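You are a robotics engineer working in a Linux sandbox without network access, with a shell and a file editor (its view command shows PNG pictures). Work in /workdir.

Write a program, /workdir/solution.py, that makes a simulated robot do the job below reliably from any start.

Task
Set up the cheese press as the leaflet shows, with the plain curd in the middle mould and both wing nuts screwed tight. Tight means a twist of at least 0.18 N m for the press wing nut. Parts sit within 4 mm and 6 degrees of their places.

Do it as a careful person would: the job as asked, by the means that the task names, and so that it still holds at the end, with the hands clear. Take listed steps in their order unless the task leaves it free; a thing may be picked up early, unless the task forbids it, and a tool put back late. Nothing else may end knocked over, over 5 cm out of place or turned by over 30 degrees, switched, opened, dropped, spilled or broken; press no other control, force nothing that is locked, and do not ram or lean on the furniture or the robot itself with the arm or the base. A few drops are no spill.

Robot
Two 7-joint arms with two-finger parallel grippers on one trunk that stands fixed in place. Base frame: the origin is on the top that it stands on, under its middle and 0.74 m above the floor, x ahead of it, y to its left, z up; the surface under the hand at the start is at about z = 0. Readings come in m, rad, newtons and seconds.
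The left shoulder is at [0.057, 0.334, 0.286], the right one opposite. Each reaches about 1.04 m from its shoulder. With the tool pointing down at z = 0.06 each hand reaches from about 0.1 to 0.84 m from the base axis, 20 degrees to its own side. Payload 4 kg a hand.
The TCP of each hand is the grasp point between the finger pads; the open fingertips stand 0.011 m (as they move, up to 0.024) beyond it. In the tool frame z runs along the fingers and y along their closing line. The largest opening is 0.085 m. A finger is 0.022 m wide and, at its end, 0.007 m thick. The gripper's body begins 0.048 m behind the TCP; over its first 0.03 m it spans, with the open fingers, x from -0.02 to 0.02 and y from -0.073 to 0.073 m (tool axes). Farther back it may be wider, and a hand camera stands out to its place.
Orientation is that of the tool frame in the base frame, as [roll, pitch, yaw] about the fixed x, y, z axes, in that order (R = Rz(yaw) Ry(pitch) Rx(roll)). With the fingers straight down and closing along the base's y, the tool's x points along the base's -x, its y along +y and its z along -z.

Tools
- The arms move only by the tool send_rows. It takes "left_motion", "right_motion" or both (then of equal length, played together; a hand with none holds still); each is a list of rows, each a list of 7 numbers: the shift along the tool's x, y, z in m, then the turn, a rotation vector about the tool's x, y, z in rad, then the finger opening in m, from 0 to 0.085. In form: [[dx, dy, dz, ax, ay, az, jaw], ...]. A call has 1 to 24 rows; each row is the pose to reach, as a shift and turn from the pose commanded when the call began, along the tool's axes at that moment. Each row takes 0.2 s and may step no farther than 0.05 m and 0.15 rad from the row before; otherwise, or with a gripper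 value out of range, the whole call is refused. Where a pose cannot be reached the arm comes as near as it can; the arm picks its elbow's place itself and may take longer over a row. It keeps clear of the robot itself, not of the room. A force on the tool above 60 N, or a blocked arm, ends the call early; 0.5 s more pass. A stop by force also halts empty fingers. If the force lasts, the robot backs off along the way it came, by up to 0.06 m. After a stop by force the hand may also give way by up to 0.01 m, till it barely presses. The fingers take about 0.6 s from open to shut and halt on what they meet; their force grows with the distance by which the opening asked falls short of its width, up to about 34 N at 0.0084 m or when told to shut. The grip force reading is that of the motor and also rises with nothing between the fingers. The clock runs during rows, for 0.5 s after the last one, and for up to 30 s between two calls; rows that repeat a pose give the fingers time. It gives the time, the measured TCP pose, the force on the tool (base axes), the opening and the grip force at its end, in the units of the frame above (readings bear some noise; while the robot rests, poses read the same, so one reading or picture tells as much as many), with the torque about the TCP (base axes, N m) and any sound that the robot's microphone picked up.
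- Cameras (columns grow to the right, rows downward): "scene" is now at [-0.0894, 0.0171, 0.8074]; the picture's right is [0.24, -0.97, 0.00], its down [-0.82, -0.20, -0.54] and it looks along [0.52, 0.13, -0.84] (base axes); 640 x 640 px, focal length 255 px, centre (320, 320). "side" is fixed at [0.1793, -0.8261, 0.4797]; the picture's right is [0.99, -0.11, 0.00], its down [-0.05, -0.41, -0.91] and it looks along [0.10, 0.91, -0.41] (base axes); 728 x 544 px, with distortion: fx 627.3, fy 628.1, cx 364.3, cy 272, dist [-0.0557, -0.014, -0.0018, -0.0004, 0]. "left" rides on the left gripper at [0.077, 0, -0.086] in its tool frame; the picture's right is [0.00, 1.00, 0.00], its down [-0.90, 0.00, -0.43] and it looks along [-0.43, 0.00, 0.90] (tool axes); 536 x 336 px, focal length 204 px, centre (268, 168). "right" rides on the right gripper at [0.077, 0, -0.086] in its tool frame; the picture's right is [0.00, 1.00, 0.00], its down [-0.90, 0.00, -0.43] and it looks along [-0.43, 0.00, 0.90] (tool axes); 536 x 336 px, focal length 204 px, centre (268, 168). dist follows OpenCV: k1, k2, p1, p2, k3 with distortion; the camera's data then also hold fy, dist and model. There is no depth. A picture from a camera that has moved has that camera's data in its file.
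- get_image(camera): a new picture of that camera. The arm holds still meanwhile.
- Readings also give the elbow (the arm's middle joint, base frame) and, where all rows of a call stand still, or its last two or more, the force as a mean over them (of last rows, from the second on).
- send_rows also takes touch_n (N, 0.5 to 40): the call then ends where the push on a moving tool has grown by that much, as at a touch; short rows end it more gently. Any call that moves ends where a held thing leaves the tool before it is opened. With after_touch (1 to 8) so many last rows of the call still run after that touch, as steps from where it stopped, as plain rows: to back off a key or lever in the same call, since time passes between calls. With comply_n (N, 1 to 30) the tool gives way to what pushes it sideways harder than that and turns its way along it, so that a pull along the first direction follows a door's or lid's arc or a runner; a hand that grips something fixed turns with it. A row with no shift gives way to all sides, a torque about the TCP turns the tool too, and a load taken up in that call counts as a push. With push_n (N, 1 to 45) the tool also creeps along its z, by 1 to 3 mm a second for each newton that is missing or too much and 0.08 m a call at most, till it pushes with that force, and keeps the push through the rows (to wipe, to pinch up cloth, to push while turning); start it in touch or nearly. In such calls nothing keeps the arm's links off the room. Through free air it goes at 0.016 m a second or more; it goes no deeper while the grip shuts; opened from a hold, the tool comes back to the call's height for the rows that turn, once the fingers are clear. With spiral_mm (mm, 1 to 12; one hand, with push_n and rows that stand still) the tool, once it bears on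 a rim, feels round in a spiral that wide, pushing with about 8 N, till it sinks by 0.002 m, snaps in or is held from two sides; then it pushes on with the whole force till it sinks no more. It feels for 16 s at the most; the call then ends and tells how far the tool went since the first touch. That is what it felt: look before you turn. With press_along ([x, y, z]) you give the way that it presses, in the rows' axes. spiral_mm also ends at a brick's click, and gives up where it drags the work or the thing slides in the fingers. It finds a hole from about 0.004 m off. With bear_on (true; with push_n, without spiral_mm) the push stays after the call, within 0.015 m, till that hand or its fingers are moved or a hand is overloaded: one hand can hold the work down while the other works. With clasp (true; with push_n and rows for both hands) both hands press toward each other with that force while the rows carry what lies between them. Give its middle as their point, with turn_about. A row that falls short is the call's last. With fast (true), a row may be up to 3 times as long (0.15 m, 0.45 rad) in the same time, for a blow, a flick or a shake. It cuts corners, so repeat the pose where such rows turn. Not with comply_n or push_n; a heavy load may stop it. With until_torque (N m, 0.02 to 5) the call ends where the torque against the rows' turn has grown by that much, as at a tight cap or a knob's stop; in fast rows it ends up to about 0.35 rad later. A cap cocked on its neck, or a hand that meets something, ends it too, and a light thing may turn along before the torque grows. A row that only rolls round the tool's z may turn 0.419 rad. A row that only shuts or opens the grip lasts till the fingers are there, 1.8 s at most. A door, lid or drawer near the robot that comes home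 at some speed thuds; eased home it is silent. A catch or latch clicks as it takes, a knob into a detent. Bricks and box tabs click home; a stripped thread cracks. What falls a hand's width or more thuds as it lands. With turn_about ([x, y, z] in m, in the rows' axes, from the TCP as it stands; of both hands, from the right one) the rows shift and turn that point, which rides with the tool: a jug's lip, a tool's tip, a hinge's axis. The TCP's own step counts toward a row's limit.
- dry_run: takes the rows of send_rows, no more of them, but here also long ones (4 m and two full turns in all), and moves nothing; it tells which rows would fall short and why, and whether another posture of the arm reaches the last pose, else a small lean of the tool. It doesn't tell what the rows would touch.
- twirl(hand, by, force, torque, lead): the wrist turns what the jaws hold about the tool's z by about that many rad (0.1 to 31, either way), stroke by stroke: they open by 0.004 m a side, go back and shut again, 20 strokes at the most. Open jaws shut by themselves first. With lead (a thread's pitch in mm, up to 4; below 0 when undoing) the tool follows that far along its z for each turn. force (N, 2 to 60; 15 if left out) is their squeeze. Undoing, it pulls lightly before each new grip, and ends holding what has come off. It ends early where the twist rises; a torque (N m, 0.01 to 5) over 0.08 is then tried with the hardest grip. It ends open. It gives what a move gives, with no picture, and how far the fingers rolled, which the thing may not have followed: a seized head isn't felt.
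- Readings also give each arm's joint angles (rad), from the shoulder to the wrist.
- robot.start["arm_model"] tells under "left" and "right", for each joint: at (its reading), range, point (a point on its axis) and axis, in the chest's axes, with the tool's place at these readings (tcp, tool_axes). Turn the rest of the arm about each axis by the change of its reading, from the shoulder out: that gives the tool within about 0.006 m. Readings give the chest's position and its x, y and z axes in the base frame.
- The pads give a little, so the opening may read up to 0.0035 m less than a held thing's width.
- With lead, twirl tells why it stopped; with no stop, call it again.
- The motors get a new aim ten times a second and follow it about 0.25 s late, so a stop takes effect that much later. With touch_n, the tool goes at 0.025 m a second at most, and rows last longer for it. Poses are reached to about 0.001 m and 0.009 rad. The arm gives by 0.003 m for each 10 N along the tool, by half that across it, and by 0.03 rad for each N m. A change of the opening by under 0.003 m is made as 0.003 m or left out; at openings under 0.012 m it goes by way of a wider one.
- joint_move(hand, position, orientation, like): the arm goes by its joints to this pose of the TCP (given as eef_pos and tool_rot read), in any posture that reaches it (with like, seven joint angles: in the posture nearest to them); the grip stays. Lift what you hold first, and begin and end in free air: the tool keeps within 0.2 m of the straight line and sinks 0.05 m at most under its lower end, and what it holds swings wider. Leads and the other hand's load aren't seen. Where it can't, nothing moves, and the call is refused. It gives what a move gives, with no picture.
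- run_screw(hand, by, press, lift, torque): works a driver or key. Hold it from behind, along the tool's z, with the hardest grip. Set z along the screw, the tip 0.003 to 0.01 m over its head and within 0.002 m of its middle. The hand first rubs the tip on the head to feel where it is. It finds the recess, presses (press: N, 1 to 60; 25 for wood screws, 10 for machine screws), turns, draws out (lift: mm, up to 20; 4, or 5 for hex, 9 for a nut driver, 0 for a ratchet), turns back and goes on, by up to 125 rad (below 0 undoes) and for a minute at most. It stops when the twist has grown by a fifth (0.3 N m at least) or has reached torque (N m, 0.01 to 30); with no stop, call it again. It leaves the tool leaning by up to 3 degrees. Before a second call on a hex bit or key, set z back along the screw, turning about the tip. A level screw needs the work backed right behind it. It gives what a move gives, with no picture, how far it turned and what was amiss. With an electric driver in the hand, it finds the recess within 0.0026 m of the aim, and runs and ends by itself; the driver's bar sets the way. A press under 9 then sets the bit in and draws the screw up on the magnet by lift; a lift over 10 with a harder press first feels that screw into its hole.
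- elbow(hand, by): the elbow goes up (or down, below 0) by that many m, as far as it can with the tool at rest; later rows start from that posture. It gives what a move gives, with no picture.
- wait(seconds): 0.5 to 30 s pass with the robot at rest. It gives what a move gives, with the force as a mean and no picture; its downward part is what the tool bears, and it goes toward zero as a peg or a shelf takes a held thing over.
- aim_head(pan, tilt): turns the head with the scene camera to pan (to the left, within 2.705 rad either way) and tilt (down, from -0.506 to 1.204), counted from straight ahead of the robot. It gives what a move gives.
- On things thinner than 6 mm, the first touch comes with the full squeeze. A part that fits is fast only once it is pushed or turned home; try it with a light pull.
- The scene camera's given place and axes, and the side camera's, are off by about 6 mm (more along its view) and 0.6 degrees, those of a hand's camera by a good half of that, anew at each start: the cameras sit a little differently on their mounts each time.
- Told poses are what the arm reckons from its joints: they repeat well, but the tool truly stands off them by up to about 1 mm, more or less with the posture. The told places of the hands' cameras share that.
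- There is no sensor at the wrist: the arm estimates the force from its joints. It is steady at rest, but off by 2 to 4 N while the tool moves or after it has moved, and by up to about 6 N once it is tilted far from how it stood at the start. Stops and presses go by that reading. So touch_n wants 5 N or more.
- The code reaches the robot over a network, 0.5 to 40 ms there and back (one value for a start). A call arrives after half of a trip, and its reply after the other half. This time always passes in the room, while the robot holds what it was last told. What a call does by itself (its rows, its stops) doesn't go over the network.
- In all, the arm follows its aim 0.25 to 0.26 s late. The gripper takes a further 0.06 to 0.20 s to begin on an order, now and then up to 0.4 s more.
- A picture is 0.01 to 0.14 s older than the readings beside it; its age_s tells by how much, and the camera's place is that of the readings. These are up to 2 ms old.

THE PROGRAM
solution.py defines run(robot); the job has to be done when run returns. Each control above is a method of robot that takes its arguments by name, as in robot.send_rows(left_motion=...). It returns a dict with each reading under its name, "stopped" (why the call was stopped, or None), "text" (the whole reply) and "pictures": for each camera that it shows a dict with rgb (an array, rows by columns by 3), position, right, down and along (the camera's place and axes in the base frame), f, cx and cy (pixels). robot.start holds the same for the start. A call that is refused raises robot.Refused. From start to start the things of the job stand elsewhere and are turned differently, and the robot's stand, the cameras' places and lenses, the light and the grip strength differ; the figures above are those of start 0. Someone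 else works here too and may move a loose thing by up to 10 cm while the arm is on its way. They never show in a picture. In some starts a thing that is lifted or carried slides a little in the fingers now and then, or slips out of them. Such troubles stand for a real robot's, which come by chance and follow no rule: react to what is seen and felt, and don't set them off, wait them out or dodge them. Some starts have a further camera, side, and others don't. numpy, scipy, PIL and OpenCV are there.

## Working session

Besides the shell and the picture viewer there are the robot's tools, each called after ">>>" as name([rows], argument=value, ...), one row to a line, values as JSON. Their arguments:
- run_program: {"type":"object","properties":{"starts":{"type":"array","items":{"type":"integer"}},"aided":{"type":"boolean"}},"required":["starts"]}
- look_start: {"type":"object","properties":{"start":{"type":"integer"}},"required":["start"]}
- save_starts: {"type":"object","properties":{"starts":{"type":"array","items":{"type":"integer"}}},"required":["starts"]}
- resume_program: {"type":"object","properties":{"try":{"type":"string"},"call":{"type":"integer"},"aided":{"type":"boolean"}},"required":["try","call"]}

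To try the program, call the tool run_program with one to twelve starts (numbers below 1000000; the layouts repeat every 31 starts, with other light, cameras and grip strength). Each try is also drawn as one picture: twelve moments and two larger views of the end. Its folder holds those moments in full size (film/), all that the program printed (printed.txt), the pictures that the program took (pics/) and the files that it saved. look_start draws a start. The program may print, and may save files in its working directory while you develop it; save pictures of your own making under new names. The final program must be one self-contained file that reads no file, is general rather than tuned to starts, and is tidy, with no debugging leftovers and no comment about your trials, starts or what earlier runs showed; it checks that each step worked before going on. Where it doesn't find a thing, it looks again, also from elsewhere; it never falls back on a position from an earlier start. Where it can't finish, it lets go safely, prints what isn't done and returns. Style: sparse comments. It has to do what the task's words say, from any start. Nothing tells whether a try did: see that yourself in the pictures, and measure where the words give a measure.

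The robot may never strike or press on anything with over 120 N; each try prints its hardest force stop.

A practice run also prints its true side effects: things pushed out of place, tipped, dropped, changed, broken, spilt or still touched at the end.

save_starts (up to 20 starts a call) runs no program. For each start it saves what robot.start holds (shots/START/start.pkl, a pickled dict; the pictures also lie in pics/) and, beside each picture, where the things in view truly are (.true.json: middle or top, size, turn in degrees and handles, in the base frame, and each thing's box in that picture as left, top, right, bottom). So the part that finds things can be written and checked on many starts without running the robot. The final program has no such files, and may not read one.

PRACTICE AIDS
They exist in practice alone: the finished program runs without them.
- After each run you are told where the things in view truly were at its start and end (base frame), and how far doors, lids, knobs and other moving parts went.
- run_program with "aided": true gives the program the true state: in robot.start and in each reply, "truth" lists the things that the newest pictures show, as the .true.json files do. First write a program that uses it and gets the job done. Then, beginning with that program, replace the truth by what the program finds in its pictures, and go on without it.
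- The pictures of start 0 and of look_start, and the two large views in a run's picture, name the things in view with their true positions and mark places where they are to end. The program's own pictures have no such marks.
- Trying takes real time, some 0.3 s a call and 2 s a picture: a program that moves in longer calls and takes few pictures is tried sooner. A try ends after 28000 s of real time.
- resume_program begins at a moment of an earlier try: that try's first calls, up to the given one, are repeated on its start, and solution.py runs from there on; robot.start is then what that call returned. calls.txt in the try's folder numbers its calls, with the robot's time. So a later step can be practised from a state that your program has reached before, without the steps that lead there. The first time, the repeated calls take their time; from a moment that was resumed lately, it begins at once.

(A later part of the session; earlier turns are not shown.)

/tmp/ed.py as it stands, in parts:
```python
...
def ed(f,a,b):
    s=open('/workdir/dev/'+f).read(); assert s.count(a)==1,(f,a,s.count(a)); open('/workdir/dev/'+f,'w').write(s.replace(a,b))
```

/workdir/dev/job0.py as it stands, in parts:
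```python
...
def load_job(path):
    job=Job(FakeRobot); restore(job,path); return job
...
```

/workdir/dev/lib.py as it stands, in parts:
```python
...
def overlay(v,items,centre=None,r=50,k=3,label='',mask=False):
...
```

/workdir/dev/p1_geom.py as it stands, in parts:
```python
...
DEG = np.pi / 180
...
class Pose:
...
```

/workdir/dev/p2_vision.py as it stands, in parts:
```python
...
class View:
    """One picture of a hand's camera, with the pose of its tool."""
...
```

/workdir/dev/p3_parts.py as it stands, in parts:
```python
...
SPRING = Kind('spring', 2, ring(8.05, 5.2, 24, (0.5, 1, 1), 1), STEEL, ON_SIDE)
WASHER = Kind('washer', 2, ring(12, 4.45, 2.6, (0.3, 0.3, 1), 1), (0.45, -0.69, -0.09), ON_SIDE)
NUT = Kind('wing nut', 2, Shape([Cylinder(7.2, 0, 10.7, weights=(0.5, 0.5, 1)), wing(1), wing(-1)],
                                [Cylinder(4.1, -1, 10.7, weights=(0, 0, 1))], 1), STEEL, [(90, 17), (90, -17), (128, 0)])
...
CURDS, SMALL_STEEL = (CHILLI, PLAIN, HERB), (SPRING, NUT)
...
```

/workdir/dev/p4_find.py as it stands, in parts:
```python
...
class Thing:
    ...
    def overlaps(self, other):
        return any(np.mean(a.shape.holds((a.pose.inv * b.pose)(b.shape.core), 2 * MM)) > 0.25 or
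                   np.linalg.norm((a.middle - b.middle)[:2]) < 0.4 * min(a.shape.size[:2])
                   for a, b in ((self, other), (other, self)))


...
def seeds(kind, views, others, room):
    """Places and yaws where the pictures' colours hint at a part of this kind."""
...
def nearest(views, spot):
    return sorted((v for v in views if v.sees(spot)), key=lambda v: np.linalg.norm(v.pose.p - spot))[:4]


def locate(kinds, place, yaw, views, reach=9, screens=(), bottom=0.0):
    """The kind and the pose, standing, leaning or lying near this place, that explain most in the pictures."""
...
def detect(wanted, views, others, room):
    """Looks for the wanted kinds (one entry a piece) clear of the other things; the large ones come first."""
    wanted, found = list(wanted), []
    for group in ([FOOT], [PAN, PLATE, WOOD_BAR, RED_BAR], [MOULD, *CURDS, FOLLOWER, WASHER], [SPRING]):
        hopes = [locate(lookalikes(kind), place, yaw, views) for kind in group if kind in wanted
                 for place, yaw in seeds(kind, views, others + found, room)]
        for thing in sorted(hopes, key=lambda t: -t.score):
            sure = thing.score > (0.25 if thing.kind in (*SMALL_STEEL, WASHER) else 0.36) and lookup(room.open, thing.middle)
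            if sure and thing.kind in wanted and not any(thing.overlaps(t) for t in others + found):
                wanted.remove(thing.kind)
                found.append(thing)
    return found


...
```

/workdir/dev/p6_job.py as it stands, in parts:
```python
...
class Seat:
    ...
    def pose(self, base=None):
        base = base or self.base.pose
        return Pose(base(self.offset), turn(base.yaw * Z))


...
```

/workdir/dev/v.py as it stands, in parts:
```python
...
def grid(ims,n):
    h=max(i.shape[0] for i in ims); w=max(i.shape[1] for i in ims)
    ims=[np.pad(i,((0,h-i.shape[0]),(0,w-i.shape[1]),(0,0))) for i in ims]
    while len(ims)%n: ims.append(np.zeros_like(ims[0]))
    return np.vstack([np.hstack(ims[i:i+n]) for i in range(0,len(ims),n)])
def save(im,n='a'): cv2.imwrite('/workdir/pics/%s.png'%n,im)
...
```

```bash
cd /workdir; sed -n 1,370p dev/p6_job.py
```

```text
# ---------------------------------------------------------------- the job

CRUISE, FALLEN = 0.235, 40 * DEG
LOOKOUTS = [(0.46, 0.36, 15), (0.46, 0.11, 15), (0.26, 0.08, 30), (0.28, 0.30, 30)]
MORE_LOOKOUTS = [(0.17, 0.12, 35), (0.36, 0.2, 20), (0.5, 0.25, 10), (0.4, 0.5, 20), (0.24, 0.52, 30), (0.38, -0.03, 20)]
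SPINS = np.arange(24) * 15 * DEG
NUT_SEAT, PITCH, TIGHT = 151.5, 1.5 * MM, 0.3

# The leaflet's steps: the part, the number of the earlier part that carries it (0 is the foot), and in that one's frame
# the place along it, the height of the seat and the height at which the two begin to engage (mm).
STEPS = ([(PAN, 0, 0, FOOT_TOP, ROD_TOP), (PLATE, 1, 0, 4, 11)]
         + [(MOULD, 2, x, 12, 16) for x in (BOSS_X, 0, -BOSS_X)]
         + [(CHILLI, 3, 0, 4, 43), (PLAIN, 4, 0, 4, 43), (HERB, 5, 0, 4, 43)]
         + [(FOLLOWER, mould, 0, 30, 43) for mould in (3, 4, 5)]
         + [(kind, 0, x, z, ROD_TOP) for kind, z in ((WOOD_BAR, 101.5), (SPRING, 115.5), (RED_BAR, 139.5), (WASHER, 147.5), (NUT, NUT_SEAT))
            for x in ((0,) if kind.long else (ROD_X, -ROD_X))])


def grasp(kind, hold, spin):
    """The tool's pose in the frame of the part."""
    lean, height, aside = hold
    R = down(spin, lean * DEG)
    tips = Z * (height + 11 * abs(np.sin(lean * DEG))) * MM - turn(spin * Z) @ X * aside * MM
    return Pose(tips - tip(HOLDS[kind][0] * MM) * R[:, 2], R)


def opening(width):
    return min(OPEN, width + (0.006 if width < 0.018 else 0.014))


def spins(kind):
    return SPINS if kind.round else (0, np.pi)


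def upright_tool(place, tips, yaw, jaw):
    return Pose(np.r_[place[:2], tips + tip(jaw)], down(yaw))


def right_way_up(thing):
    if thing.kind.two_way and thing.pose.R[2, 2] < 0:
        thing.pose = thing.pose * Pose(Z * thing.kind.height, turn(np.pi * X))
    return thing


class Seat:
    """Where a part belongs: on a base thing, at x and z (mm) in its frame; it begins to engage at the height mouth."""

    def __init__(self, kind, base, x, z, mouth):
        self.kind, self.base, self.offset, self.depth = kind, base, np.array([x, 0, z]) * MM, (mouth - z) * MM
        self.on_rod = base.kind is FOOT

    def pose(self, base=None):
        base = base or self.base.pose
        return Pose(base(self.offset), turn(base.yaw * Z))


class Job:
    def __init__(self, robot):
        self.arms = [Arm(robot, 'left'), Arm(robot, 'right')]
        self.loose, self.fitted, self.failed, self.turners = [], [], [], []
        self.room = self.foot = None

    # ------------------------------------------------------------ getting about

    def clearance(self, points, but=()):
        return min(0.03, self.room.distance(points), *(t.distance(points) for t in self.loose + self.fitted if t not in but))

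    def screens(self, thing):
        return [(t.shape, t.pose) for t in self.loose + self.fitted
                if t is not thing and t.distance(thing.pose(thing.shape.corners)) < 0.029]

    def outline(self, arm, tool, jaw=None):
        points = gripper_points(round(max(arm.width, jaw or 0), 2))
        if arm.held:
            points = np.vstack([points] + [arm.grip(part[0]) for part in arm.held.shape.fixed])
        return tool(points)

    def travel(self, arm, target, jaw=None):
        for other in self.arms:
            if other.wound_up and not other.held or other is not arm and np.linalg.norm(other.tool.p - other.home.p) > 0.05:
                self.park(other)
        self.cross(arm, target, jaw)

    def park(self, arm):
        if arm.wound_up:
            with contextlib.suppress(Trouble):
                arm.rise(max(0.01, 0.3 - arm.tool.p[2]))
            if arm.tool.p[2] > 0.24:
                arm.unwind(arm.home)
        self.cross(arm, arm.home, OPEN)
        if arm.wound_up:
            arm.unwind(arm.home)

    def cross(self, arm, target, jaw):
        """Up, across and down, no higher than the things on the way call for."""
        start, points = arm.aim, self.outline(arm, Pose(), jaw)
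        shares = np.linspace(0, 1, 8 + int(np.linalg.norm(target.p - start.p) / 0.015))
        for floor in np.arange(0.062, 0.21, 0.012) if self.room else [0.2]:
            a, b = (p + Z * max(0, floor - p(points)[:, 2].min()) for p in (start, target))
            laps = arm.laps(a, b, arm.joints[6]) if len(shares) > 14 or np.linalg.norm(a.R - b.R) > 0.5 else 0
            gaps = [self.clearance(p(points), [arm.held]) for p in between(a, b, shares, laps)] if self.room else [0]
            if min(gaps) > max(0.005, min(0.014, gaps[0] - 0.002, gaps[-1] - 0.002)):
                break
        if a.p[2] > start.p[2] + 0.002:
            arm.go(a)
        arm.go(b, jaw, laps=laps)
        if b.p[2] > target.p[2] + 0.002:
            arm.go(target)

    # ------------------------------------------------------------ looking round

    def look_from(self, arm, lookouts):
        views = []
        for x, y, lean in lookouts:
            R = down(0, lean * DEG)
            self.travel(arm, Pose(np.array([x, y * arm.side, 0.345]) - R @ CAMERA.p, R), OPEN)
            views.append(arm.look())
        return views

    def look_closely(self, arm, tool, top, end_above=True):
        """Pictures from above the tool pose and from beside that place."""
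        above = tool + Z * (max(0.068, top + 0.03) - tool(pad(OPEN, 1).corners)[:, 2].min())
        ahead, left = unit(-tool.R[:, 0] * (1, 1, 0)), unit(tool.R[:, 1] * (1, 1, 0))
        aside = max((above + 0.02 * Z + a * ahead + b * left for a in (0.045, 0, -0.03) for b in (0.045, -0.045)),
                    key=lambda p: min(self.clearance(p(gripper_points(OPEN))), 0.012) + min(arm.ease(p), 0.2) / 10)
        views = []
        for pose in (aside, above) if end_above else (above, aside):
            self.travel(arm, pose, OPEN)
            views.append(arm.look())
        return views

    def begin(self):
        for arm in self.arms:
            x, y, z = arm.tool.p
            arm.go(Pose((min(x, 0.4), y, max(z, 0.34)), arm.tool.R), OPEN)
        for arm in self.arms:
            arm.unwind(arm.home)
        views = []
        for arm in self.arms:
            own = []
            for lookouts in (LOOKOUTS, MORE_LOOKOUTS):
                own += self.look_from(arm, lookouts)
                arm.white = board_white(own)
                for view in own:
                    view.set_white(arm.white)
                found = detect([FOOT], own, [], Room(own))
                if found:
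                    break
            else:
                raise Trouble('the foot of the press is not in sight')
            foot = found[0].pose
            for back, yaw in ((0.05, 90), (0.09, 180)):
                self.travel(arm, Pose((foot.p[0] - back, foot.p[1], CRUISE), down(arm.side * yaw * DEG)), OPEN)
                own.append(arm.look())
            arm.mount = calibrate(own, foot)
            note(arm.name, 'mount', (arm.mount.p - CAMERA.p) / MM, turn_of(arm.mount.R @ CAMERA.R.T) / DEG, 'white', arm.white)  #D
            for view in own:
                view.set_mount(arm.mount)
            views += own
        self.room = Room(views)
        self.foot = locate([FOOT], foot.p, foot.yaw, views, 15)
        level = Pose(np.r_[self.foot.pose.p[:2], BOARD_TOP], turn(self.foot.pose.yaw % np.pi * Z))
        self.foot.pose = fit(FOOT.shape, level, views, (1, 1, 0.01), (0.001, 0.001, 1))
        self.fitted = [self.foot]
        self.take_stock(views)
        checkpoint(self)  #D

    def take_stock(self, views):
        kinds = [t.kind for t in self.loose + self.fitted]
        wanted = [kind for kind in KINDS for _ in range(kind.count - kinds.count(kind))]
        if set(wanted) & set(SMALL_STEEL):
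            wanted += SMALL_STEEL
        self.loose += [right_way_up(t) for t in detect(wanted, views, self.loose + self.fitted, self.room)]
        note('stock', [(t.kind.name[:7], *(t.middle / MM).round().astype(int).tolist(), round(t.pose.tilt / DEG), round(float(t.score), 2)) for t in self.loose])  #D
        snap('survey', views, [(t.shape, t.pose) for t in self.loose])  #D

    def candidates(self, kind):
        """From afar a spring and a wing nut may be taken for each other."""
        return [t for t in self.loose if t.kind is kind or t.kind in lookalikes(kind) and not t.inspected]

    def choose(self, seat):
        """The part to take next; while there is none, it looks the table over afresh and from more places."""
        kind, views = seat.kind, []
        for lookouts in (LOOKOUTS, MORE_LOOKOUTS):
            if any(t.kind is kind for t in self.loose) or views and self.candidates(kind):
                break
            views += [v for arm in self.arms for v in self.look_from(arm, lookouts)]
            self.loose = [t for t in self.loose if (t.inspected or t.kind not in SMALL_STEEL)
                          and judge(t.kind, t.pose, nearest(views, t.middle), self.screens(t)) > 0.25]
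            self.take_stock(views)
        if not self.candidates(kind):
            raise Trouble(f'no {kind.name} is in sight')
        return min(self.candidates(kind), key=lambda t: 2 * (t.kind is not kind) + (t.pose.tilt > FALLEN) + (t.score < 0.36)
                   + np.linalg.norm(t.middle - seat.pose().p))

    def inspect(self, arm, thing, tool):
        """Measures the part anew from above the tool pose that will take it."""
        heights = thing.pose(thing.shape.corners)[:, 2]
        views, screens = self.look_closely(arm, tool, heights.max()), self.screens(thing)
        seen = right_way_up(locate(lookalikes(thing.kind), thing.middle, thing.pose.yaw, views, 10, screens, heights.min()))
        note('  seen', seen.kind.name, '%.2f' % seen.score, 'moved', (seen.middle - thing.middle) / MM, 'z %.1f tilt %.1f' % (seen.pose.p[2] / MM, seen.pose.tilt / DEG))  #D
        if seen.pose.tilt < 2 * DEG:
            bottom, ground = seen.pose.p[2], np.median(self.room.level(seen.pose(seen.shape.core)))
            rests = -(6.5 if seen.kind.long else 4) * MM < bottom - ground < 2.5 * MM
            upright = Pose(np.r_[seen.pose.p[:2], ground if rests else bottom], turn_onto(seen.pose.R[:, 2], Z) @ seen.pose.R)
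            seen.pose = fit(seen.shape, upright, views, (1, 1, 0.15 if rests else 1), (0.01, 0.01, 2), screens=screens)
        snap('see ' + seen.kind.name, views, [(seen.shape, seen.pose)])  #D
        seen.pose = min((seen.pose * Pose(R=turn(s * Z)) for s in spins(seen.kind)), key=lambda p: np.linalg.norm(p.R - thing.pose.R))
        seen.inspected, seen.misses = True, thing.misses
        self.loose[self.loose.index(thing)] = seen
        self.check_there(seen, views[-1])
        return seen

    def check_there(self, thing, view):
        score = judge(thing.kind, thing.pose, [view], self.screens(thing))
        note('  there %.2f' % score)  #D
        if score < max(0.22, 0.5 * thing.score):
            self.loose.remove(thing)
            raise Trouble(f'the {thing.kind.name} is no longer there')

    # ------------------------------------------------------------ planning

    def strain(self, arm, tool, jaw, but=()):
        """What it costs to have the tool there: little where the arm is at ease and the hand is clear of things."""
        ease = min(arm.ease(tool), arm.ease(tool + Z * 0.07))
        if ease < 0:
            return np.inf
        points = tool(gripper_points(round(jaw, 3)))
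        if points[:, 2].min() < -0.5 * MM:
            return np.inf
        room = min(self.clearance(points + Z * z, but) for z in (0, 0.015, 0.035))
        room = min(room, self.room.distance(tool(gripper_points(round(max(0, jaw - 0.007), 3)))))
        aloft = arm.ease(tool + Z * max(0, CRUISE - tool.p[2]))
        memory = sum(12 * np.exp(-np.sum((tool.R - p.R) ** 2) * 4 - np.sum((tool.p - p.p) ** 2) / 0.002) for a, p in self.failed if a is arm)
        return (12 * max(0, 0.35 - ease) + 6 * np.clip(0.3 - aloft, 0, 1) + max(0, 3 - room / (4 * MM)) ** 2 + 30 * (room < 0)
                + 2 * np.linalg.norm(tool.p - arm.shoulder) + memory)

    def release_height(self, tool, jaw):
        """How far above its seat a part must be let go for the fingers to stay clear."""
        points = tool(gripper_points(round(jaw, 3)))
        return next((z for z in np.arange(0, 0.04, 0.5 * MM) if all(t.distance(points + Z * z) > 1.3 * MM for t in self.fitted[1:])), 0.04)

    def seatings(self, arm, seat, held_at):
        """Cost, turn and last joint's angle for each way round that a part held like this can be seated."""
        kind, found = seat.kind, []
        for spin in SPINS if kind is NUT else spins(kind):
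            tool = seat.pose() * Pose(R=turn(spin * Z)) * held_at
            if not kind.long and seat.on_rod:
                tool = tool + Z * (seat.depth + 0.02)
            elif not seat.on_rod:
                tool = tool + Z * max(0.006, seat.depth + 0.01 - HOLDS[kind][1][0][1] * MM)
            cost, roll = self.strain(arm, tool, HOLDS[kind][0] * MM + 0.008, [arm.held]), arm.posture(tool)[6]
            found.append((cost + (kind is NUT) * 2 * abs(roll * arm.side + 2.2), spin, roll))
        return found

    def plan(self, thing, seat):
        """Cost, arm, tool pose in the part's frame and turn at the seat."""
        kind, found = thing.kind, [(np.inf, None, None, 0)]
        for arm, (rank, hold) in itertools.product(self.arms, enumerate(HOLDS[kind][1])):
            ends = self.seatings(arm, seat, grasp(kind, hold, 0))
            for spin in spins(kind):
                tool = thing.pose * grasp(kind, hold, spin)
                if kind is WASHER and hold[1] < 0 and abs(tool.R[:, 1] @ self.foot.pose.R[:, 0]) < 0.985:
                    continue  # the fingers would land on the rails that it lies on
                cost, roll = self.strain(arm, tool, opening(HOLDS[kind][0] * MM), [thing]), arm.posture(tool)[6]
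                end_cost, end_spin = min((c + 0.2 * abs(r - roll), s) for c, s, r in ends)
                found.append((cost + end_cost + 0.7 * rank + 0.1 * abs(abs(roll) - 1.5), arm, grasp(kind, hold, spin), end_spin - spin))
        cost, arm, held_at, spin = min(found, key=lambda f: f[0])
        if arm: note('  plan', arm.name, 'cost %.1f' % cost, 'lean %.0f' % (180 - held_at.tilt / DEG), arm.posture(thing.pose * held_at)[[1, 3, 5, 6]], arm.posture(seat.pose() * Pose(R=turn(spin * Z)) * held_at)[[1, 3, 5, 6]])  #D
        return cost, arm, held_at, spin

    def shift_grasps(self, thing):
        """Cost, arm, tool pose and width of each way to take a part only to move it, with the turn that rights it."""
        kind, pose = thing.kind, thing.pose
        fallen, floor = pose.tilt > FALLEN, self.room.level(thing.middle)
        axis = unit(np.cross(pose.R[:, 2], Z)) if FALLEN < pose.tilt < 170 * DEG else pose.R[:, 1]
        width, z, places = HOLDS[kind][0] * MM, kind.height / 2, (0, 0.04, -0.04) if kind.long else (0,)
        if kind is NUT:
            width, z, places = (0.0395, 0.0135, (0,)) if fallen else (0.0035, 0.0145, (0.0185, -0.0185))
        if kind is FOLLOWER:
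            width, z = 0.044, 0.006
        leans = np.array([0] if kind is NUT and not fallen else [0, -15, 15, -35, 35, 55]) * DEG
        for arm, spin, lean, x in itertools.product(self.arms, (0, np.pi) if fallen else spins(kind), leans, places):
            R, point = down(np.arctan2(axis[1], axis[0]) - np.pi / 2 + spin, lean), pose(np.array([x, 0, z]))
            beyond = min(4 * MM, (point[2] - floor - 0.6 * MM - 0.011 * abs(np.sin(lean))) / np.cos(lean))
            tool = Pose(point + (beyond - tip(width)) * R[:, 2], R)
            cost = self.strain(arm, tool, opening(width), [thing]) + abs(lean) + 50 * abs(x) * kind.long + 8 * (beyond < 2 * MM)
            most = lean + 40 * DEG if spin else 60 * DEG - lean
            for angle in {min(pose.tilt, most - less * DEG) for less in (0, 20, 40)} if fallen else (0,):
                yield cost + 10 * fallen * max(0, pose.tilt - angle - 10 * DEG), arm, tool, width, axis * angle

    def plan_shift(self, thing):
        """Arm, tool poses for taking and for setting down, and width, to stand a part up or get it to a free place."""
        kind, pose, found = thing.kind, thing.pose, [(np.inf, None, None, None, 0)]
        spots = [p for p in self.room.spots if self.clearance(p + Z * 0.01 + Cylinder.ring(8) * 0.02, [thing]) > 0.029]
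        spots = sorted((p for p in spots if np.linalg.norm(p - thing.middle) > 0.03), key=lambda p: np.linalg.norm(p - thing.middle))
        yaws = np.arange(0, 2, 1 if kind.long else 0.25) * np.pi + (self.foot.pose.yaw - pose.yaw) * kind.long
        for cost, arm, tool, width, righting in sorted(self.shift_grasps(thing), key=lambda g: g[0])[:8]:
            part = pose.turned(righting) if pose.tilt > FALLEN else Pose(pose.p, turn(pose.yaw * Z))
            for spot, yaw in itertools.product(spots[:12:1 if kind.long else 3], yaws):
                if cost > min(f[0] for f in found):
                    break
                end = part.turned(yaw * Z)
                end = end + (spot - end(kind.shape.middle)) * (1, 1, 0)
                low = np.vstack([end(kind.shape.corners), (end * pose.inv * tool)(pad(width, 1).corners)])[:, 2].min()
                end = end + Z * (spot[2] - low)
                if self.clearance(end(np.vstack([kind.shape.corners, kind.shape.core])), [thing]) > 0.008:
                    last = end * pose.inv * tool
                    strain = self.strain(arm, last + Z * MM, opening(width), [thing])
                    found.append((cost + strain + 2 * np.linalg.norm(last.p - tool.p), arm, tool, last, width))
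        cost, arm, tool, last, width = min(found, key=lambda f: f[0])
        if cost > 60:
            thing.misses += 1
            raise Trouble(f'the {kind.name} is out of reach')
        note('  shift', arm.name, 'cost %.1f' % cost, tool.p, '%.0f' % (180 - tool.tilt / DEG), last.p, '%.0f' % (180 - last.tilt / DEG))  #D
        return arm, tool, last, width

    # ------------------------------------------------------------ picking up

    def take(self, arm, thing, held_at, width):
        kind, tool, jaw = thing.kind, thing.pose * held_at, opening(width)
        up, corners = thing.pose.R[:, 2] if thing.pose.tilt < FALLEN else Z, thing.pose(thing.shape.corners)
        if not arm.reaches(tool):
            raise Trouble(f'the {kind.name} is out of reach this way')
        thing.misses += 1
        tips = (tool(pad(jaw, 1).corners) @ up).min()
        near = tool + up * ((corners @ up).max() + 0.007 - tips)
        arm.go(near + Z * max(0, arm.aim.p[2] - near.p[2] - 0.01), jaw)
        blocked = arm.feel(near)
        self.check_there(thing, arm.look())
        flat = kind is WASHER and corners[:, 2].max() < self.room.level(thing.middle) + 0.0045
        if blocked or arm.feel(tool + Z * -0.004 * flat, 0.008 if flat else 0.015):
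            note('  touched short', (arm.tool.p - tool.p) / MM)  #D
            if (arm.tool.p - tool.p) @ up > 2.5 * MM + max(0, (corners @ up).min() - tips):
                raise Trouble(f'the fingers met something beside the {kind.name}')
            arm.rise(0.8 * MM if flat else 1.2 * MM)
        soft = kind in CURDS
        arm.grasp(width - (5.7 if soft else 5 if kind is MOULD else 9) * MM)
        note('  grip %.1f' % (arm.width / MM), (arm.tool.p - tool.p) / MM, 'F', arm.squeeze)  #D
        if abs(arm.width - width + (4.5 if soft else 1) * MM) > 2.8 * MM or arm.squeeze < 1.5 or arm.width < 1.5 * MM:
            raise Trouble(f'the fingers missed the {kind.name}')
        arm.held, arm.grip = thing, held_at.inv + (arm.tool.inv * thing.pose)(held_at.p) * (1, 0, 1)
        self.failed.pop()
        thing.misses, arm.taken_at = 0, arm.tool
        if self.over_press(arm):
            self.draw_out(arm)
        else:
            arm.go(arm.aim + up * 0.025, step=0.015)

    def approach(self, arm, thing, tool):
        self.failed.append((arm, tool))
        return self.inspect(arm, thing, tool)

    def pick(self, arm, thing, held_at):
        width = HOLDS[thing.kind][0] * MM
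        seen = self.approach(arm, thing, thing.pose * held_at)
        before, now = (self.strain(arm, t.pose * held_at, opening(width), [seen]) for t in (thing, seen))
        if seen.kind is not thing.kind or seen.pose.tilt > FALLEN or now > before + 4:
            self.failed.pop()
            raise Trouble(f'the {thing.kind.name} lies otherwise than it seemed')
        self.take(arm, seen, held_at, width)

    def shift(self, thing):
        """Stands a fallen part up, or takes one that is hard to get at to a free place."""
        first, tool, _, _ = self.plan_shift(thing)
        seen = self.approach(first, thing, tool)
        self.failed.pop()
        if seen.kind is not thing.kind or (seen.pose.tilt > FALLEN) != (thing.pose.tilt > FALLEN):
```

```bash
cd /workdir; sed -n 371,720p dev/p6_job.py
```

```text
            return
        arm, tool, last, width = self.plan_shift(seen)
        self.failed.append((arm, tool))
        self.travel(arm, tool + Z * 0.06, OPEN)
        self.take(arm, seen, seen.pose.inv * tool, width)
        self.set_down(arm, last)

    def set_down(self, arm, tool):
        thing = arm.held
        self.travel(arm, tool + Z * 0.02)
        arm.feel(tool + Z * -0.002, 0.012, 6)
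        thing.pose = arm.tool * arm.grip
        self.let_go(arm)
        if thing.pose.tilt < FALLEN:
            thing.pose.R = turn_onto(thing.pose.R[:, 2], Z) @ thing.pose.R
        arm.go(arm.aim + Z * 0.05, step=0.015)
        note('  set down', thing.middle)  #D

    def let_go(self, arm):
        arm.held = None
        arm.set_jaw(arm.width + 0.011)

    def over_press(self, arm):
        return np.all(np.abs(self.foot.pose.inv((arm.tool * arm.grip)(arm.held.shape.middle))[:2]) < (0.145, 0.03))

    def draw_out(self, arm):
        """Lifts the held part clear of the rods with little force; where it is fast, it is left there."""
        bottom = (arm.tool * arm.grip)(arm.held.shape.corners)[:, 2].min()
        target = arm.aim + Z * max(0.012, self.foot.pose.p[2] + (ROD_TOP + 8) * MM - bottom)
        for _ in range(4):
            arm.feel(target, 0.025, 8)
            if arm.tool.p[2] > target.p[2] - 0.003:
                return
            if arm.held.kind is not NUT:
                arm.wriggle(arm.aim, -0.004, MM, 8)
        arm.held.pose = arm.tool * arm.grip
        self.let_go(arm)
        raise Trouble('a part is stuck on the press')

    # ------------------------------------------------------------ putting in place

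    def measure_grip(self, arm, views):
        """How the part sits in the fingers now."""
        kind, shape, views, pads = arm.held.kind, arm.held.shape, [v.in_hand() for v in views], arm.grip.inv(Z * 0.014)
        kept = fit(shape, arm.grip, views, (0.7, 0.15, 0.5), (0.2, 0.5 if kind.long else 1.5, 0.2), about=pads)
        angles = np.arange(-6, 7) * (1.5 if kind.long else 3) * DEG if kind not in CURDS else [0]
        slid = search(shape, [arm.grip.turned(a * Y, Z * 0.014) for a in angles], views[-1:], lattice(12, 1, (X, Z)))[0][1]
        slid = fit(shape, slid, views[-1:], (1.5, 0.15, 1.5), (0.2, 0.5 if kind in CURDS else 3, 0.2), about=pads)
        a, b = (support(shape, pose, views[-1:]) for pose in (kept, slid))
        note('  in hand %.2f %.2f' % (a, b), *[np.r_[(p(pads) - arm.grip(pads)) / MM, turn_of(p.R @ arm.grip.R.T)[1] / DEG] for p in (kept, slid)], 'w %.1f' % (arm.width / MM))  #D
        arm.grip = slid if b > 1.15 * a + 0.04 else kept

    def sight(self, arm, seat, views):
        """The seat, as this hand's camera finds it from close by."""
        base = seat.base
        others = [(t.shape, t.pose) for t in self.fitted if t is not base]
        shape, pose = base.shape, base.pose
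        if seat.on_rod:
            rods = [part for s in (1, -1) if s * seat.offset[0] >= 0 for part in rod_end(s)]
            shape = Shape(rods + (FOOT.shape.solids[:1] if seat.kind.long else []), gap=1)

        def sights(x):
            moved = nudge(pose, np.r_[x[:3], 0, 0, x[3]], seat.offset)
            return [(v, shape, v.pose.inv * moved, others + [(arm.held.shape, v.tool * arm.grip)], True) for v in views]
        x = solve(sights, (MM, MM, 0.5 * MM, (0.1 if seat.kind.long else 0.001) * DEG), (3, 2, 1.5, 1.25))
        found = nudge(pose, np.r_[x[:3], 0, 0, x[3]], seat.offset)
        note('  seat', x[:3] / MM, '%.2f' % (x[3] / DEG), 'support', np.array([support(shape, found, [v], others + [(arm.held.shape, v.tool * arm.grip)]) for v in views]))  #D
        for v in views: snap('seat ' + seat.kind.name, [v], [(arm.held.shape, v.tool * arm.grip), (shape, found)])  #D
        return seat.pose(found)

    def line_up(self, arm, seat, spun):
        """Looks at the seat and the held part from beside and over it; returns the part's goal."""
        kind = seat.kind
        hover = seat.pose() * spun * arm.grip.inv + Z * (seat.depth + 0.012)
        away = unit(-hover.R[:, 0] * (1, 1, 0)) * (0.055 if kind.long else 0.048)
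        asides = [hover + turn(a * DEG * Z) @ away + Z * 0.006 for a in ((80, -80) if kind.long else (30, -30, 70, -70, 100, -100))]
        asides = [p for p in asides if arm.ease(p) > 0 and self.clearance(self.outline(arm, p), [arm.held]) > 0.006]
        views = []
        for pose in asides[:2] + [hover]:
            self.travel(arm, pose)
            views.append(arm.look())
        if arm.squeeze < 1:
            raise Slip(f'the {kind.name} is not in the fingers')
        self.measure_grip(arm, views)
        return self.sight(arm, seat, views) * spun

    def enter(self, arm, seat, tool, lowest, attempt):
        """Lowers the held part into the seat's mouth; returns whether it went in."""
        marks = arm.grip(np.array([[s * ROD_X * MM * seat.kind.long, 0, 0] for s in (1, -1)]))
        arm.settle(tool + Z * (seat.depth + 0.003), marks, 0.35 * MM)
        if seat.kind is NUT:
            return self.start_thread(arm, tool + Z * seat.depth)
        inside = tool + Z * max(lowest, seat.depth - 0.008)
        for _ in range(2):
            touched = arm.feel(inside, 0.006, 6)
            note('  enter', touched, (arm.tool.p - tool.p) / MM, 'depth %.1f release %.1f' % (seat.depth / MM, lowest / MM), arm.force)  #D
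            if not touched or arm.tool.p[2] - inside.p[2] < 2.5 * MM:
                return True
            if arm.tool.p[2] - tool.p[2] < seat.depth + MM:
                break
        snap('enter ' + seat.kind.name, [arm.look()], [(seat.kind.shape, arm.tool * arm.grip)])  #D
        if attempt and seat.kind not in CURDS:
            arm.send([arm.aim] * 3, push_n=8, spiral_mm=2.5, press_along=(arm.aim.R.T @ -Z).tolist())
            note('  spiral', (arm.tool.p - tool.p) / MM)  #D
        return arm.tool.p[2] - inside.p[2] < 2.5 * MM

    def lower(self, arm, seat, tool, lowest):
        """Slides the part down to the height lowest over its seat; returns whether it got there."""
        tool = tool + (arm.aim.p - tool.p) * (1, 1, 0) * (np.linalg.norm((arm.aim.p - tool.p)[:2]) > 1.2 * MM)
        step, near = THREAD_END * MM - seat.offset[2], max(lowest, 0.004)
        if seat.on_rod and step > 0 and not arm.feel(tool + Z * (step + 0.003), 0.025, 10):
            arm.wriggle(arm.aim, 0.007, MM)
        for k in range(4):
            if arm.tool.p[2] - tool.p[2] > near + 0.002:
                arm.feel(tool + Z * near, 0.025, 10)
            height = arm.tool.p[2] - tool.p[2]
            if height > near + 0.002 and seat.kind not in CURDS:
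                note('  caught', height / MM, arm.force)  #D
                arm.wriggle(tool + Z * (height + MM), 0.006, (1 + 0.3 * k) * MM)
        if lowest + 0.0015 < arm.tool.p[2] - tool.p[2] < near + 0.003:
            arm.feel(tool + Z * (lowest or -0.003), 0.008, 6)
        note('  down', (arm.tool.p - tool.p) / MM, arm.force)  #D
        return arm.tool.p[2] - tool.p[2] < near + 0.003

    def put(self, arm, seat, spin):
        thing = arm.held
        for attempt in range(4):
            goal = self.line_up(arm, seat, Pose(R=turn(spin * Z)))
            tool = goal * arm.grip.inv
            lowest = self.release_height(tool, arm.width + 0.008)
            if self.enter(arm, seat, tool, lowest, attempt) and (seat.kind is NUT or self.lower(arm, seat, tool, lowest)):
                thing.pose = Pose((arm.tool * arm.grip).p, turn((arm.tool * arm.grip).yaw * Z)) if seat.kind is NUT else goal
                self.let_go(arm)
                return thing
            if seat.on_rod:
                self.draw_out(arm)
            else:
                arm.go(arm.aim + Z * 0.012, step=0.005)
        raise Trouble(f'the {seat.kind.name} does not go in')

    def press_down(self, arm, seat, place):
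        """Pushes a spring or a washer that hangs on its rod down with the fingertips."""
        tool = min((upright_tool(place, seat.pose().p[2] + seat.kind.height, yaw, 0.012) for yaw in SPINS), key=lambda p: -arm.ease(p))
        self.travel(arm, tool + Z * (seat.depth + 0.012), 0.012)
        arm.settle(tool + Z * (seat.depth + 0.008), np.zeros((1, 3)), 0.5 * MM)
        if arm.feel(tool, 0.01, 8) and arm.tool.p[2] > tool.p[2] + 0.003:
            arm.wriggle(arm.aim, 0.003, 1.2 * MM)
            arm.feel(tool, 0.01, 8)
        note('  pressed', (arm.tool.p - tool.p) / MM)  #D
        arm.rise(seat.depth + 0.01)

    def check_seated(self, arm, seat, thing, presses=2):
        """Looks whether the part sits at its pose, and counts it as fitted if so."""
        goal, kind, tool = thing.pose, thing.kind, arm.aim
        arm.rise(0.02)
        views = self.look_closely(arm, tool, max(goal.p[2] + kind.height, seat.pose().p[2] + seat.depth), False)
        screens = [(t.shape, t.pose) for t in self.fitted]
        shifts = np.vstack([lattice(2, 1) + Z * z for z in np.arange(0, MM if kind in CURDS else seat.depth + 0.004, 2 * MM)])
        merits = scores(thing.shape, goal, views, shifts, 0, screens, most=200) * np.where(shifts[:, 2] > 0, 1, 1.1)
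        pose = fit(thing.shape, goal + shifts[merits.argmax()], views, 1, (1, 1, 0.7), (2, 1.5, 1.25), screens)
        thing.score, off = judge(kind, pose, views, screens), pose.p - goal.p
        note('  placed', off / MM, 'yaw %.2f tilt %.1f' % (wrap(pose.yaw - goal.yaw) / DEG, pose.tilt / DEG), 'judge %.2f' % thing.score)  #D
        snap('placed ' + kind.name, views, [(thing.shape, pose)])  #D
        if thing.score > 0.3 and (kind in CURDS or np.abs(off).max() < 3.5 * MM and pose.tilt < 5 * DEG):
            yaw = self.foot.pose.yaw + wrap(pose.yaw - self.foot.pose.yaw, np.pi) * kind.long
            thing.pose = Pose(np.r_[(goal if kind in CURDS else pose).p[:2], seat.pose().p[2]], turn(yaw * Z))
            return
        if kind in (SPRING, WASHER) and presses:
            self.press_down(arm, seat, goal.p)
            return self.check_seated(arm, seat, thing, presses - 1)
        thing.pose = pose
        if thing.score < 0.3:
            self.loose.remove(thing)
        raise Trouble(f'the {kind.name} does not sit right')

    def recover(self):
        """Puts back what a hand still holds, and lifts the hands off the work."""
        for arm in self.arms:
            if arm.held and arm.squeeze < 1:
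                self.loose.remove(arm.held)
                arm.held = None
            if arm.held:
                if self.over_press(arm):
                    self.draw_out(arm)
                self.set_down(arm, arm.taken_at)
            elif arm.tool(pad(arm.jaw, 1).corners)[:, 2].min() < 0.2:
                arm.set_jaw(arm.width + 0.008 * (arm.squeeze > 1))
                arm.rise(0.04)

    def try_seat(self, seat):
        """One try at filling the seat; returns the part that now sits there, if any."""
        thing = self.choose(seat)
        if thing.kind is not seat.kind:
            thing.kind, thing.shape, thing.pose = seat.kind, seat.kind.shape, Pose(thing.middle - seat.kind.shape.middle)
        cost, arm, held_at, spin = self.plan(thing, seat) if thing.pose.tilt < FALLEN else (np.inf,) * 4
        if cost > 28 or thing.misses % (2 if thing.kind is NUT else 3) == (1 if thing.kind is NUT else 2):
            return self.shift(thing)
        self.pick(arm, thing, held_at)
        try:
            thing = self.put(arm, seat, spin)
        except Slip:
            thing, part = arm.held, arm.tool * arm.grip
            if np.linalg.norm((part.p - seat.pose().p)[:2]) > 0.015:
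                raise
            thing.pose, arm.held = Pose(seat.pose().p + Z * 0.007, turn(part.yaw * Z)) if seat.kind is NUT else seat.pose(), None
            arm.set_jaw(HOLDS[seat.kind][0] * MM + 0.011)
        if seat.kind is not NUT:
            self.check_seated(arm, seat, thing)
        elif self.find_nut(arm, thing, arm.aim) > 0.2:
            self.turners.append(arm)
        else:
            self.loose.remove(thing)
            raise Trouble('the wing nut is not on its rod')
        return thing

    def insist(self, step, what):
        for _ in range(14):
            try:
                result = step()
                if result:
                    return result
            except Trouble as trouble:
                note('  TROUBLE', trouble, [(a.width, a.squeeze) for a in self.arms])  #D
                for _ in range(3):
                    with contextlib.suppress(Trouble):
                        self.recover()
                        break
                if any(arm.held for arm in self.arms):
                    break
        raise Trouble(what)

    # ------------------------------------------------------------ the wing nuts

    def start_thread(self, arm, tool):
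        """Turns the held nut on the rod's end; returns whether a light pull shows that the thread has it."""
        touched = arm.feel(tool + Z * -0.005, 0.005, 5)
        note('  on rod', touched, (arm.tool.p - tool.p) / MM)  #D
        arm.roll(np.clip(2.2 - arm.side * arm.joints[6], 0.2, 3.05), 0.14, (arm.aim * arm.grip).p, push_n=5)
        note('  turned', (arm.tool.p - tool.p) / MM, arm.force, arm.joints[6], arm.width)  #D
        start = arm.tool
        touched = arm.feel(start + Z * 0.008, 0.005, 7)
        if touched and arm.force[2] > -4:
            arm.feel(arm.aim + Z * 0.005, 0.005, 6)
        note('  pulled', touched, (arm.tool.p - start.p) / MM, arm.force)  #D
        return arm.tool.p[2] < start.p[2] + 0.0018

    def find_nut(self, arm, nut, tool):
        """Measures a nut on its rod from above the tool pose; returns how well it was seen."""
        if arm.tool.p[2] < 0.21:
            arm.rise(0.025)
        views, screens = self.look_closely(arm, tool, nut.pose.p[2] + NUT.height), self.screens(nut)
        poses = [Pose(nut.pose.p, turn((nut.pose.yaw + a * DEG) * Z)) for a in range(-84, 90, 6)]
        shifts = np.vstack([lattice(2, 1) + Z * z * MM for z in (-3, -1.5, 0, 1.5, 3)])
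        pose = fit(NUT.shape, search(NUT.shape, poses, views, shifts, 1, screens)[0][1], views, 1, (0.1, 0.1, 4), screens=screens)
        note('  nut', (pose.p - nut.pose.p) / MM, 'z %.1f' % ((pose.p[2] - self.foot.pose.p[2]) / MM), 'yaw %.0f' % (wrap(pose.yaw - nut.pose.yaw) / DEG), 'judge %.2f' % judge(NUT, pose, views, screens))  #D
        snap('nut', views, [(NUT.shape, pose)])  #D
        nut.pose = Pose((pose.p + nut.pose.p) / 2, turn(pose.yaw * Z))
        return judge(NUT, pose, views, screens)

    def screw(self, nut, arm, until=None):
        """Turns a nut by its hub, half a turn at a stroke, down to the height until or else till it is tight."""
        tips = self.foot.pose.p[2] + (NUT_SEAT + 2.5) * MM

        def tool_at(yaw):
            return upright_tool(nut.pose.p, tips, yaw, 0.015)

        def room_to_turn(yaw):
            return np.pi / 2 - arm.side * arm.posture(tool_at(yaw))[6]
        yaw = min((nut.pose.yaw, nut.pose.yaw + np.pi), key=lambda a: abs(room_to_turn(a) - 2.7))
        self.find_nut(arm, nut, tool_at(yaw))
        yaw += wrap(nut.pose.yaw - yaw, np.pi)
        arm.go(tool_at(yaw) + Z * 0.03, 0.05)
        if arm.feel(tool_at(yaw)) and arm.feel(tool_at(yaw)):
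            raise Trouble('the fingers met something beside a wing nut')
        free, turned, twist = arm.twist(), 0.0, 0.0
        while twist < TIGHT and turned < 22 * np.pi and not (until and nut.pose.p[2] < until):
            if room_to_turn(yaw) < 1:
                arm.roll(-np.pi, 0.4)
                yaw += np.pi
            arm.go(tool_at(yaw))
            arm.grasp(0.004)
            if arm.squeeze < 5:
                raise Trouble('a wing nut is not between the fingers')
            left = np.clip(room_to_turn(yaw), 1, 4.2)
            while left > 0.05 and twist < TIGHT:
                before, slow = arm.tool, twist > 0.12
                stopped = arm.roll(min(left, 0.05) if slow else left, 0.14, until_torque=TIGHT)
                angle = -wrap(arm.tool.yaw - before.yaw + left / 2) + left / 2
                yaw, left, turned = yaw - angle, left - max(angle, 0.02), turned + angle
                nut.pose = Pose(nut.pose.p - Z * PITCH * angle / (2 * np.pi), turn(yaw * Z))
                twist = arm.twist() - free if stopped or slow or arm.torque[2] - free > 0.15 else 0.0
                note('    stroke', stopped, '%.2f total %.1f twist %.2f w %.1f' % (angle, turned / np.pi, twist, arm.width / MM), (arm.tool.p - tool_at(yaw).p) / MM, arm.force, 'q7 %.2f' % arm.joints[6])  #D
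            arm.set_jaw(0.05)
        arm.twist()  #D
        arm.rise(0.045)
        if twist < TIGHT and not until:
            raise Trouble('a wing nut does not get tight')
        return turned + 1e-3

    def tighten(self):
        """Runs the first nut down to its washer, so that the bars stay level, then tightens the two by turns."""
        pairs = list(zip(self.fitted[-2:], self.turners))
        washer = self.foot.pose.p[2] + (NUT_SEAT + 1.2) * MM
        self.insist(lambda: self.screw(*pairs[0], until=washer), 'the wing nuts are not screwed down')
        for k in range(1, 7):
            if self.insist(lambda: self.screw(*pairs[k % 2]), 'the wing nuts are not tight') < 0.9 and k > 2:
                break

    def assemble(self):
        for kind, base, *place in STEPS[len(self.fitted) - 1:]:
            seat = Seat(kind, self.fitted[base], *place)
            note('==', kind.name, seat.offset / MM)  #D
            thing = self.insist(lambda: self.try_seat(seat), f'the {kind.name} and the parts after it are not in place')
            self.loose.remove(thing)
            self.fitted.append(thing)
            checkpoint(self)  #D
        note('== tighten')  #D
        self.tighten()

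    def withdraw(self):
        for arm in self.arms:
            try:
                if arm.held:
                    self.let_go(arm)
                if np.linalg.norm(arm.tool.p - arm.home.p) > 0.05:
                    self.cross(arm, arm.home, None)
            except Trouble as trouble:
                print(f'The {arm.name} hand is not withdrawn:', trouble)


def run(robot):
    job = Job(robot)
    try:
        if not restore(job):  #D
         job.begin()
        job.assemble()
    except Trouble as trouble:
        print('Not finished:', trouble)
    job.withdraw()
```

```bash
cd /workdir; cat /tmp/a.py; cat dev/job0.py; cat dev/show.py | head -60; cat lg mk
```

```text
from dev.job0 import *
job=load_job('023_start25/state901.pkl')
V=[View(p,Pose(a,b),0.085,Pose(a,b).inv*Pose(c,d),w) for p,a,b,c,d,w in pickle.load(open('/tmp/v25.pkl','rb'))]
job.loose=[]; t0=time.time(); job.take_stock(V)
for t in job.loose: print(t.kind.name,t.middle*1e3,t.pose.tilt/DEG,t.score)
for t in job.loose[:2]:
    t0=time.time(); a,tool,last,w=job.plan_shift(t); print(a.name,tool.p,180-tool.tilt/DEG,last.p,180-last.tilt/DEG,w,time.time()-t0)
from dev.lib import *
import gzip
_src=open('/workdir/dev/x_dev.py').read()
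exec(_src[_src.index('def _mk'):_src.index('class _Spy')],globals())
_D=dict(calls=0); RESUME=None
class FakeRobot:
    start=pickle.load(open('/workdir/shots/0/start.pkl','rb'))
def load_job(path):
    job=Job(FakeRobot); restore(job,path); return job
def next_seat(job):
    kind,base,*place=STEPS[len(job.fitted)-1]; return Seat(kind,job.fitted[base],*place)
# show.py start[,start] pattern [r k cols]
from dev.lib import *
import re
r,k,cols=(list(map(int,sys.argv[3:]))+[50,3,5][len(sys.argv[3:]):])
ims=[]
for st in sys.argv[1].split(','):
    d,S=snaps(st)
    for s in S:
        if re.search(sys.argv[2],'%s %d'%(s['name'],s['call'])):
            v,items=load_snap(d,s); sh,p=items[-1]
            ims.append(overlay(v,items if not os.environ.get('RAW') else [],p(sh.middle) if r else None,r,k,'%s %s %d'%(st[-5:],s['name'],s['call'])))
print(len(ims)); save(grid(ims[:40],cols))
#!/bin/bash
# lg start [from-pattern] [lines] [width]
f=$(ls -d /workdir/runs/*_start$1 | tail -1)/log.txt
sed -n "/${2:-== }/,\$p" $f | head -${3:-200} | cut -c1-${4:-170}
#!/bin/bash
# mk [extra files]; env R=run/stateN.pkl resumes
cd /workdir; files=$(python -c "
import glob,os
print(' '.join(sorted(glob.glob('dev/p[0-9]*.py'),key=lambda f:float('0.'+os.path.basename(f)[1:].split('_')[0]))))")
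cat $files "$@" > solution.py; [ -n "$R" ] && sed -i "s|^RESUME = None|RESUME = '$R'|" solution.py; python -m py_compile solution.py && wc -l solution.py
```

```bash
cd /workdir; cat > /tmp/b.py <<'E'
from dev.job0 import *
job=load_job('023_start25/state901.pkl')
V=[View(p,Pose(a,b),0.085,Pose(a,b).inv*Pose(c,d),w) for p,a,b,c,d,w in pickle.load(open('/tmp/v25.pkl','rb'))]
job.loose=[]
for place,yaw in seeds(WASHER,V,job.fitted,job.room):
    t=locate([WASHER],place,yaw,V); print(place*1e3,t.middle*1e3,t.pose.tilt/DEG,t.score)
t=locate([WASHER],np.array([0.23,-0.10,0]),0,V); print(t.middle*1e3,t.pose.tilt/DEG,t.score)
N=nearest(V,np.array([0.23,-0.10,0.02]))
save(grid([overlay(v,[(t.shape,t.pose)] if k else [],t.middle,30,5,'') for k in (0,1) for v in N],4))
E
./py /tmp/b.py
```

```text
[366. 104.   0.] [371.29  96.02  18.4 ] 0.008083128458933818 0.09843031809994994
[ 232. -102.    0.] [ 237.23 -102.01   21.04] 91.54880766242516 0.2058166068575355
[382. 106.   0.] [373.33  97.65   5.97] 0.002211847576777506 0.0852365532576644
[350. 102.   0.] [340.9   92.18  10.77] 98.03505849599293 0.12105830489845758
[356. 136.   0.] [360.24 126.46  11.87] 93.3434703596391 0.06614593774065397
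[382. 138.   0.] [378.37 127.8   10.65] 89.2092037189082 0.045973953464645924
[ 236.93 -102.11   20.54] 91.3577750132054 0.212094313403878
```

View /workdir/pics/a.png

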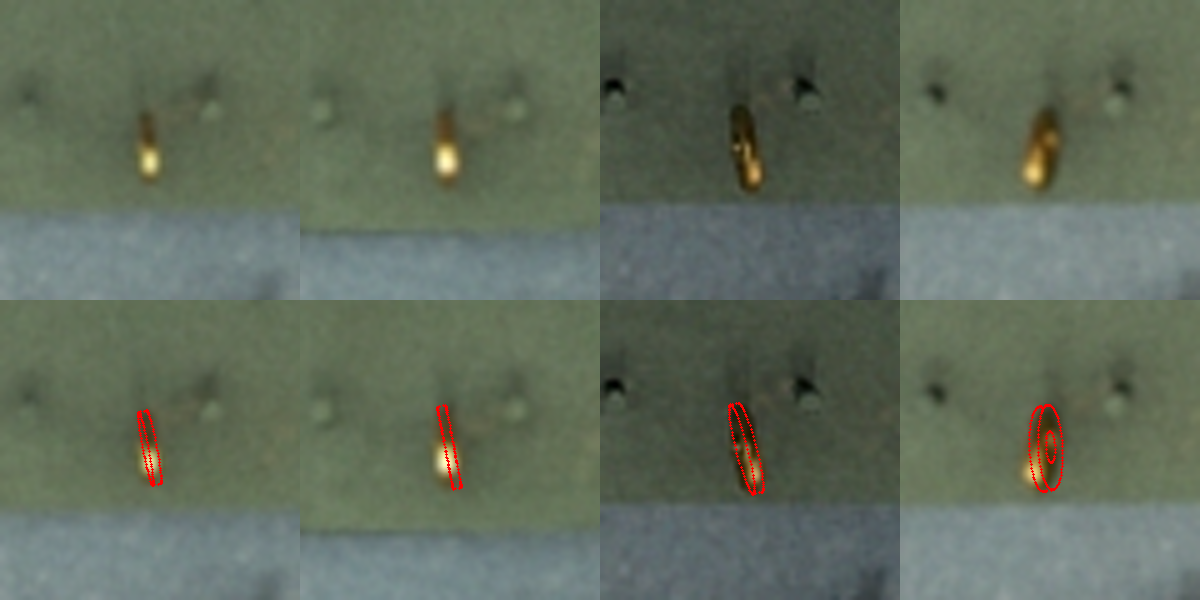

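```bash
cd /workdir; cat dev/ed.py; cat > /tmp/e.py <<'E'
from dev.ed import ed
ed('dev/p4_find.py',"< 0.4 * min(a.shape.size[:2])","< max(0.016, 0.4 * min(a.shape.size[:2]))")
ed('dev/p4_find.py',"sure = thing.score > (0.25 if thing.kind in (*SMALL_STEEL, WASHER) else 0.36) and","sure = thing.score > {WASHER: 0.17, SPRING: 0.25, NUT: 0.25}.get(thing.kind, 0.36) and")
ed('dev/p6_job.py',"if score < max(0.22, 0.5 * thing.score):","if score < max(0.15 if thing.kind is WASHER else 0.22, 0.5 * thing.score):")
E
./py /tmp/e.py; ./mk dev/x_dev.py; ./py /tmp/a.py
```

```text
import sys
def ed(f,a,b):
    s=open('/workdir/dev/'+f).read(); assert s.count(a)==1,(f,a,s.count(a)); open('/workdir/dev/'+f,'w').write(s.replace(a,b))
1642 solution.py
wing nut [151.14 -60.95   9.38] 0.012936110268799086 0.511810251451808
wing nut [ 162.96 -133.48    8.18] 0.013015471858144778 0.49847892143604616
wing nut [ 166.33 -126.45   21.  ] 0.027563435915713193 0.2518015328622188
left [ 0.14 -0.05  0.04] 0.0 [0.36 0.19 0.04] 0.012936110296976722 0.0035 1.2045607566833496
left [ 0.18 -0.15  0.03] 0.0 [ 0.36 -0.27  0.04] 0.01301547185815366 0.0035 0.5533790588378906Traceback (most recent call last):
  File "/tmp/e.py", line 2, in <module>
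    ed('dev/p4_find.py',"< 0.4 * min(a.shape.size[:2])","< max(0.016, 0.4 * min(a.shape.size[:2]))")
    ~~^^^^^^^^^^^^^^^^^^^^^^^^^^^^^^^^^^^^^^^^^^^^^^^^^^^^^^^^^^^^^^^^^^^^^^^^^^^^^^^^^^^^^^^^^^^^^^
  File "/workdir/dev/ed.py", line 3, in ed
    s=open('/workdir/dev/'+f).read(); assert s.count(a)==1,(f,a,s.count(a)); open('/workdir/dev/'+f,'w').write(s.replace(a,b))
      ~~~~^^^^^^^^^^^^^^^^^^^
FileNotFoundError: [Errno 2] No such file or directory: '/workdir/dev/dev/p4_find.py'
```

```bash
cd /workdir; sed -i "s#'dev/p#'p#" /tmp/e.py; ./py /tmp/e.py; ./mk dev/x_dev.py; ./py /tmp/a.py
```

```text
1642 solution.py
washer [ 237.23 -102.01   21.04] 88.45119233757487 0.2058166068575355
wing nut [151.14 -60.95   9.38] 0.012936110268799086 0.511810251451808
wing nut [ 162.96 -133.48    8.18] 0.013015471858144778 0.49847892143604616
right [ 0.24 -0.09  0.04] 35.0 [ 0.42 -0.37  0.03] 40.0 0.024 0.4759843349456787
left [ 0.14 -0.05  0.04] 0.0 [0.36 0.19 0.04] 0.012936110296976722 0.0035 1.2124199867248535
```

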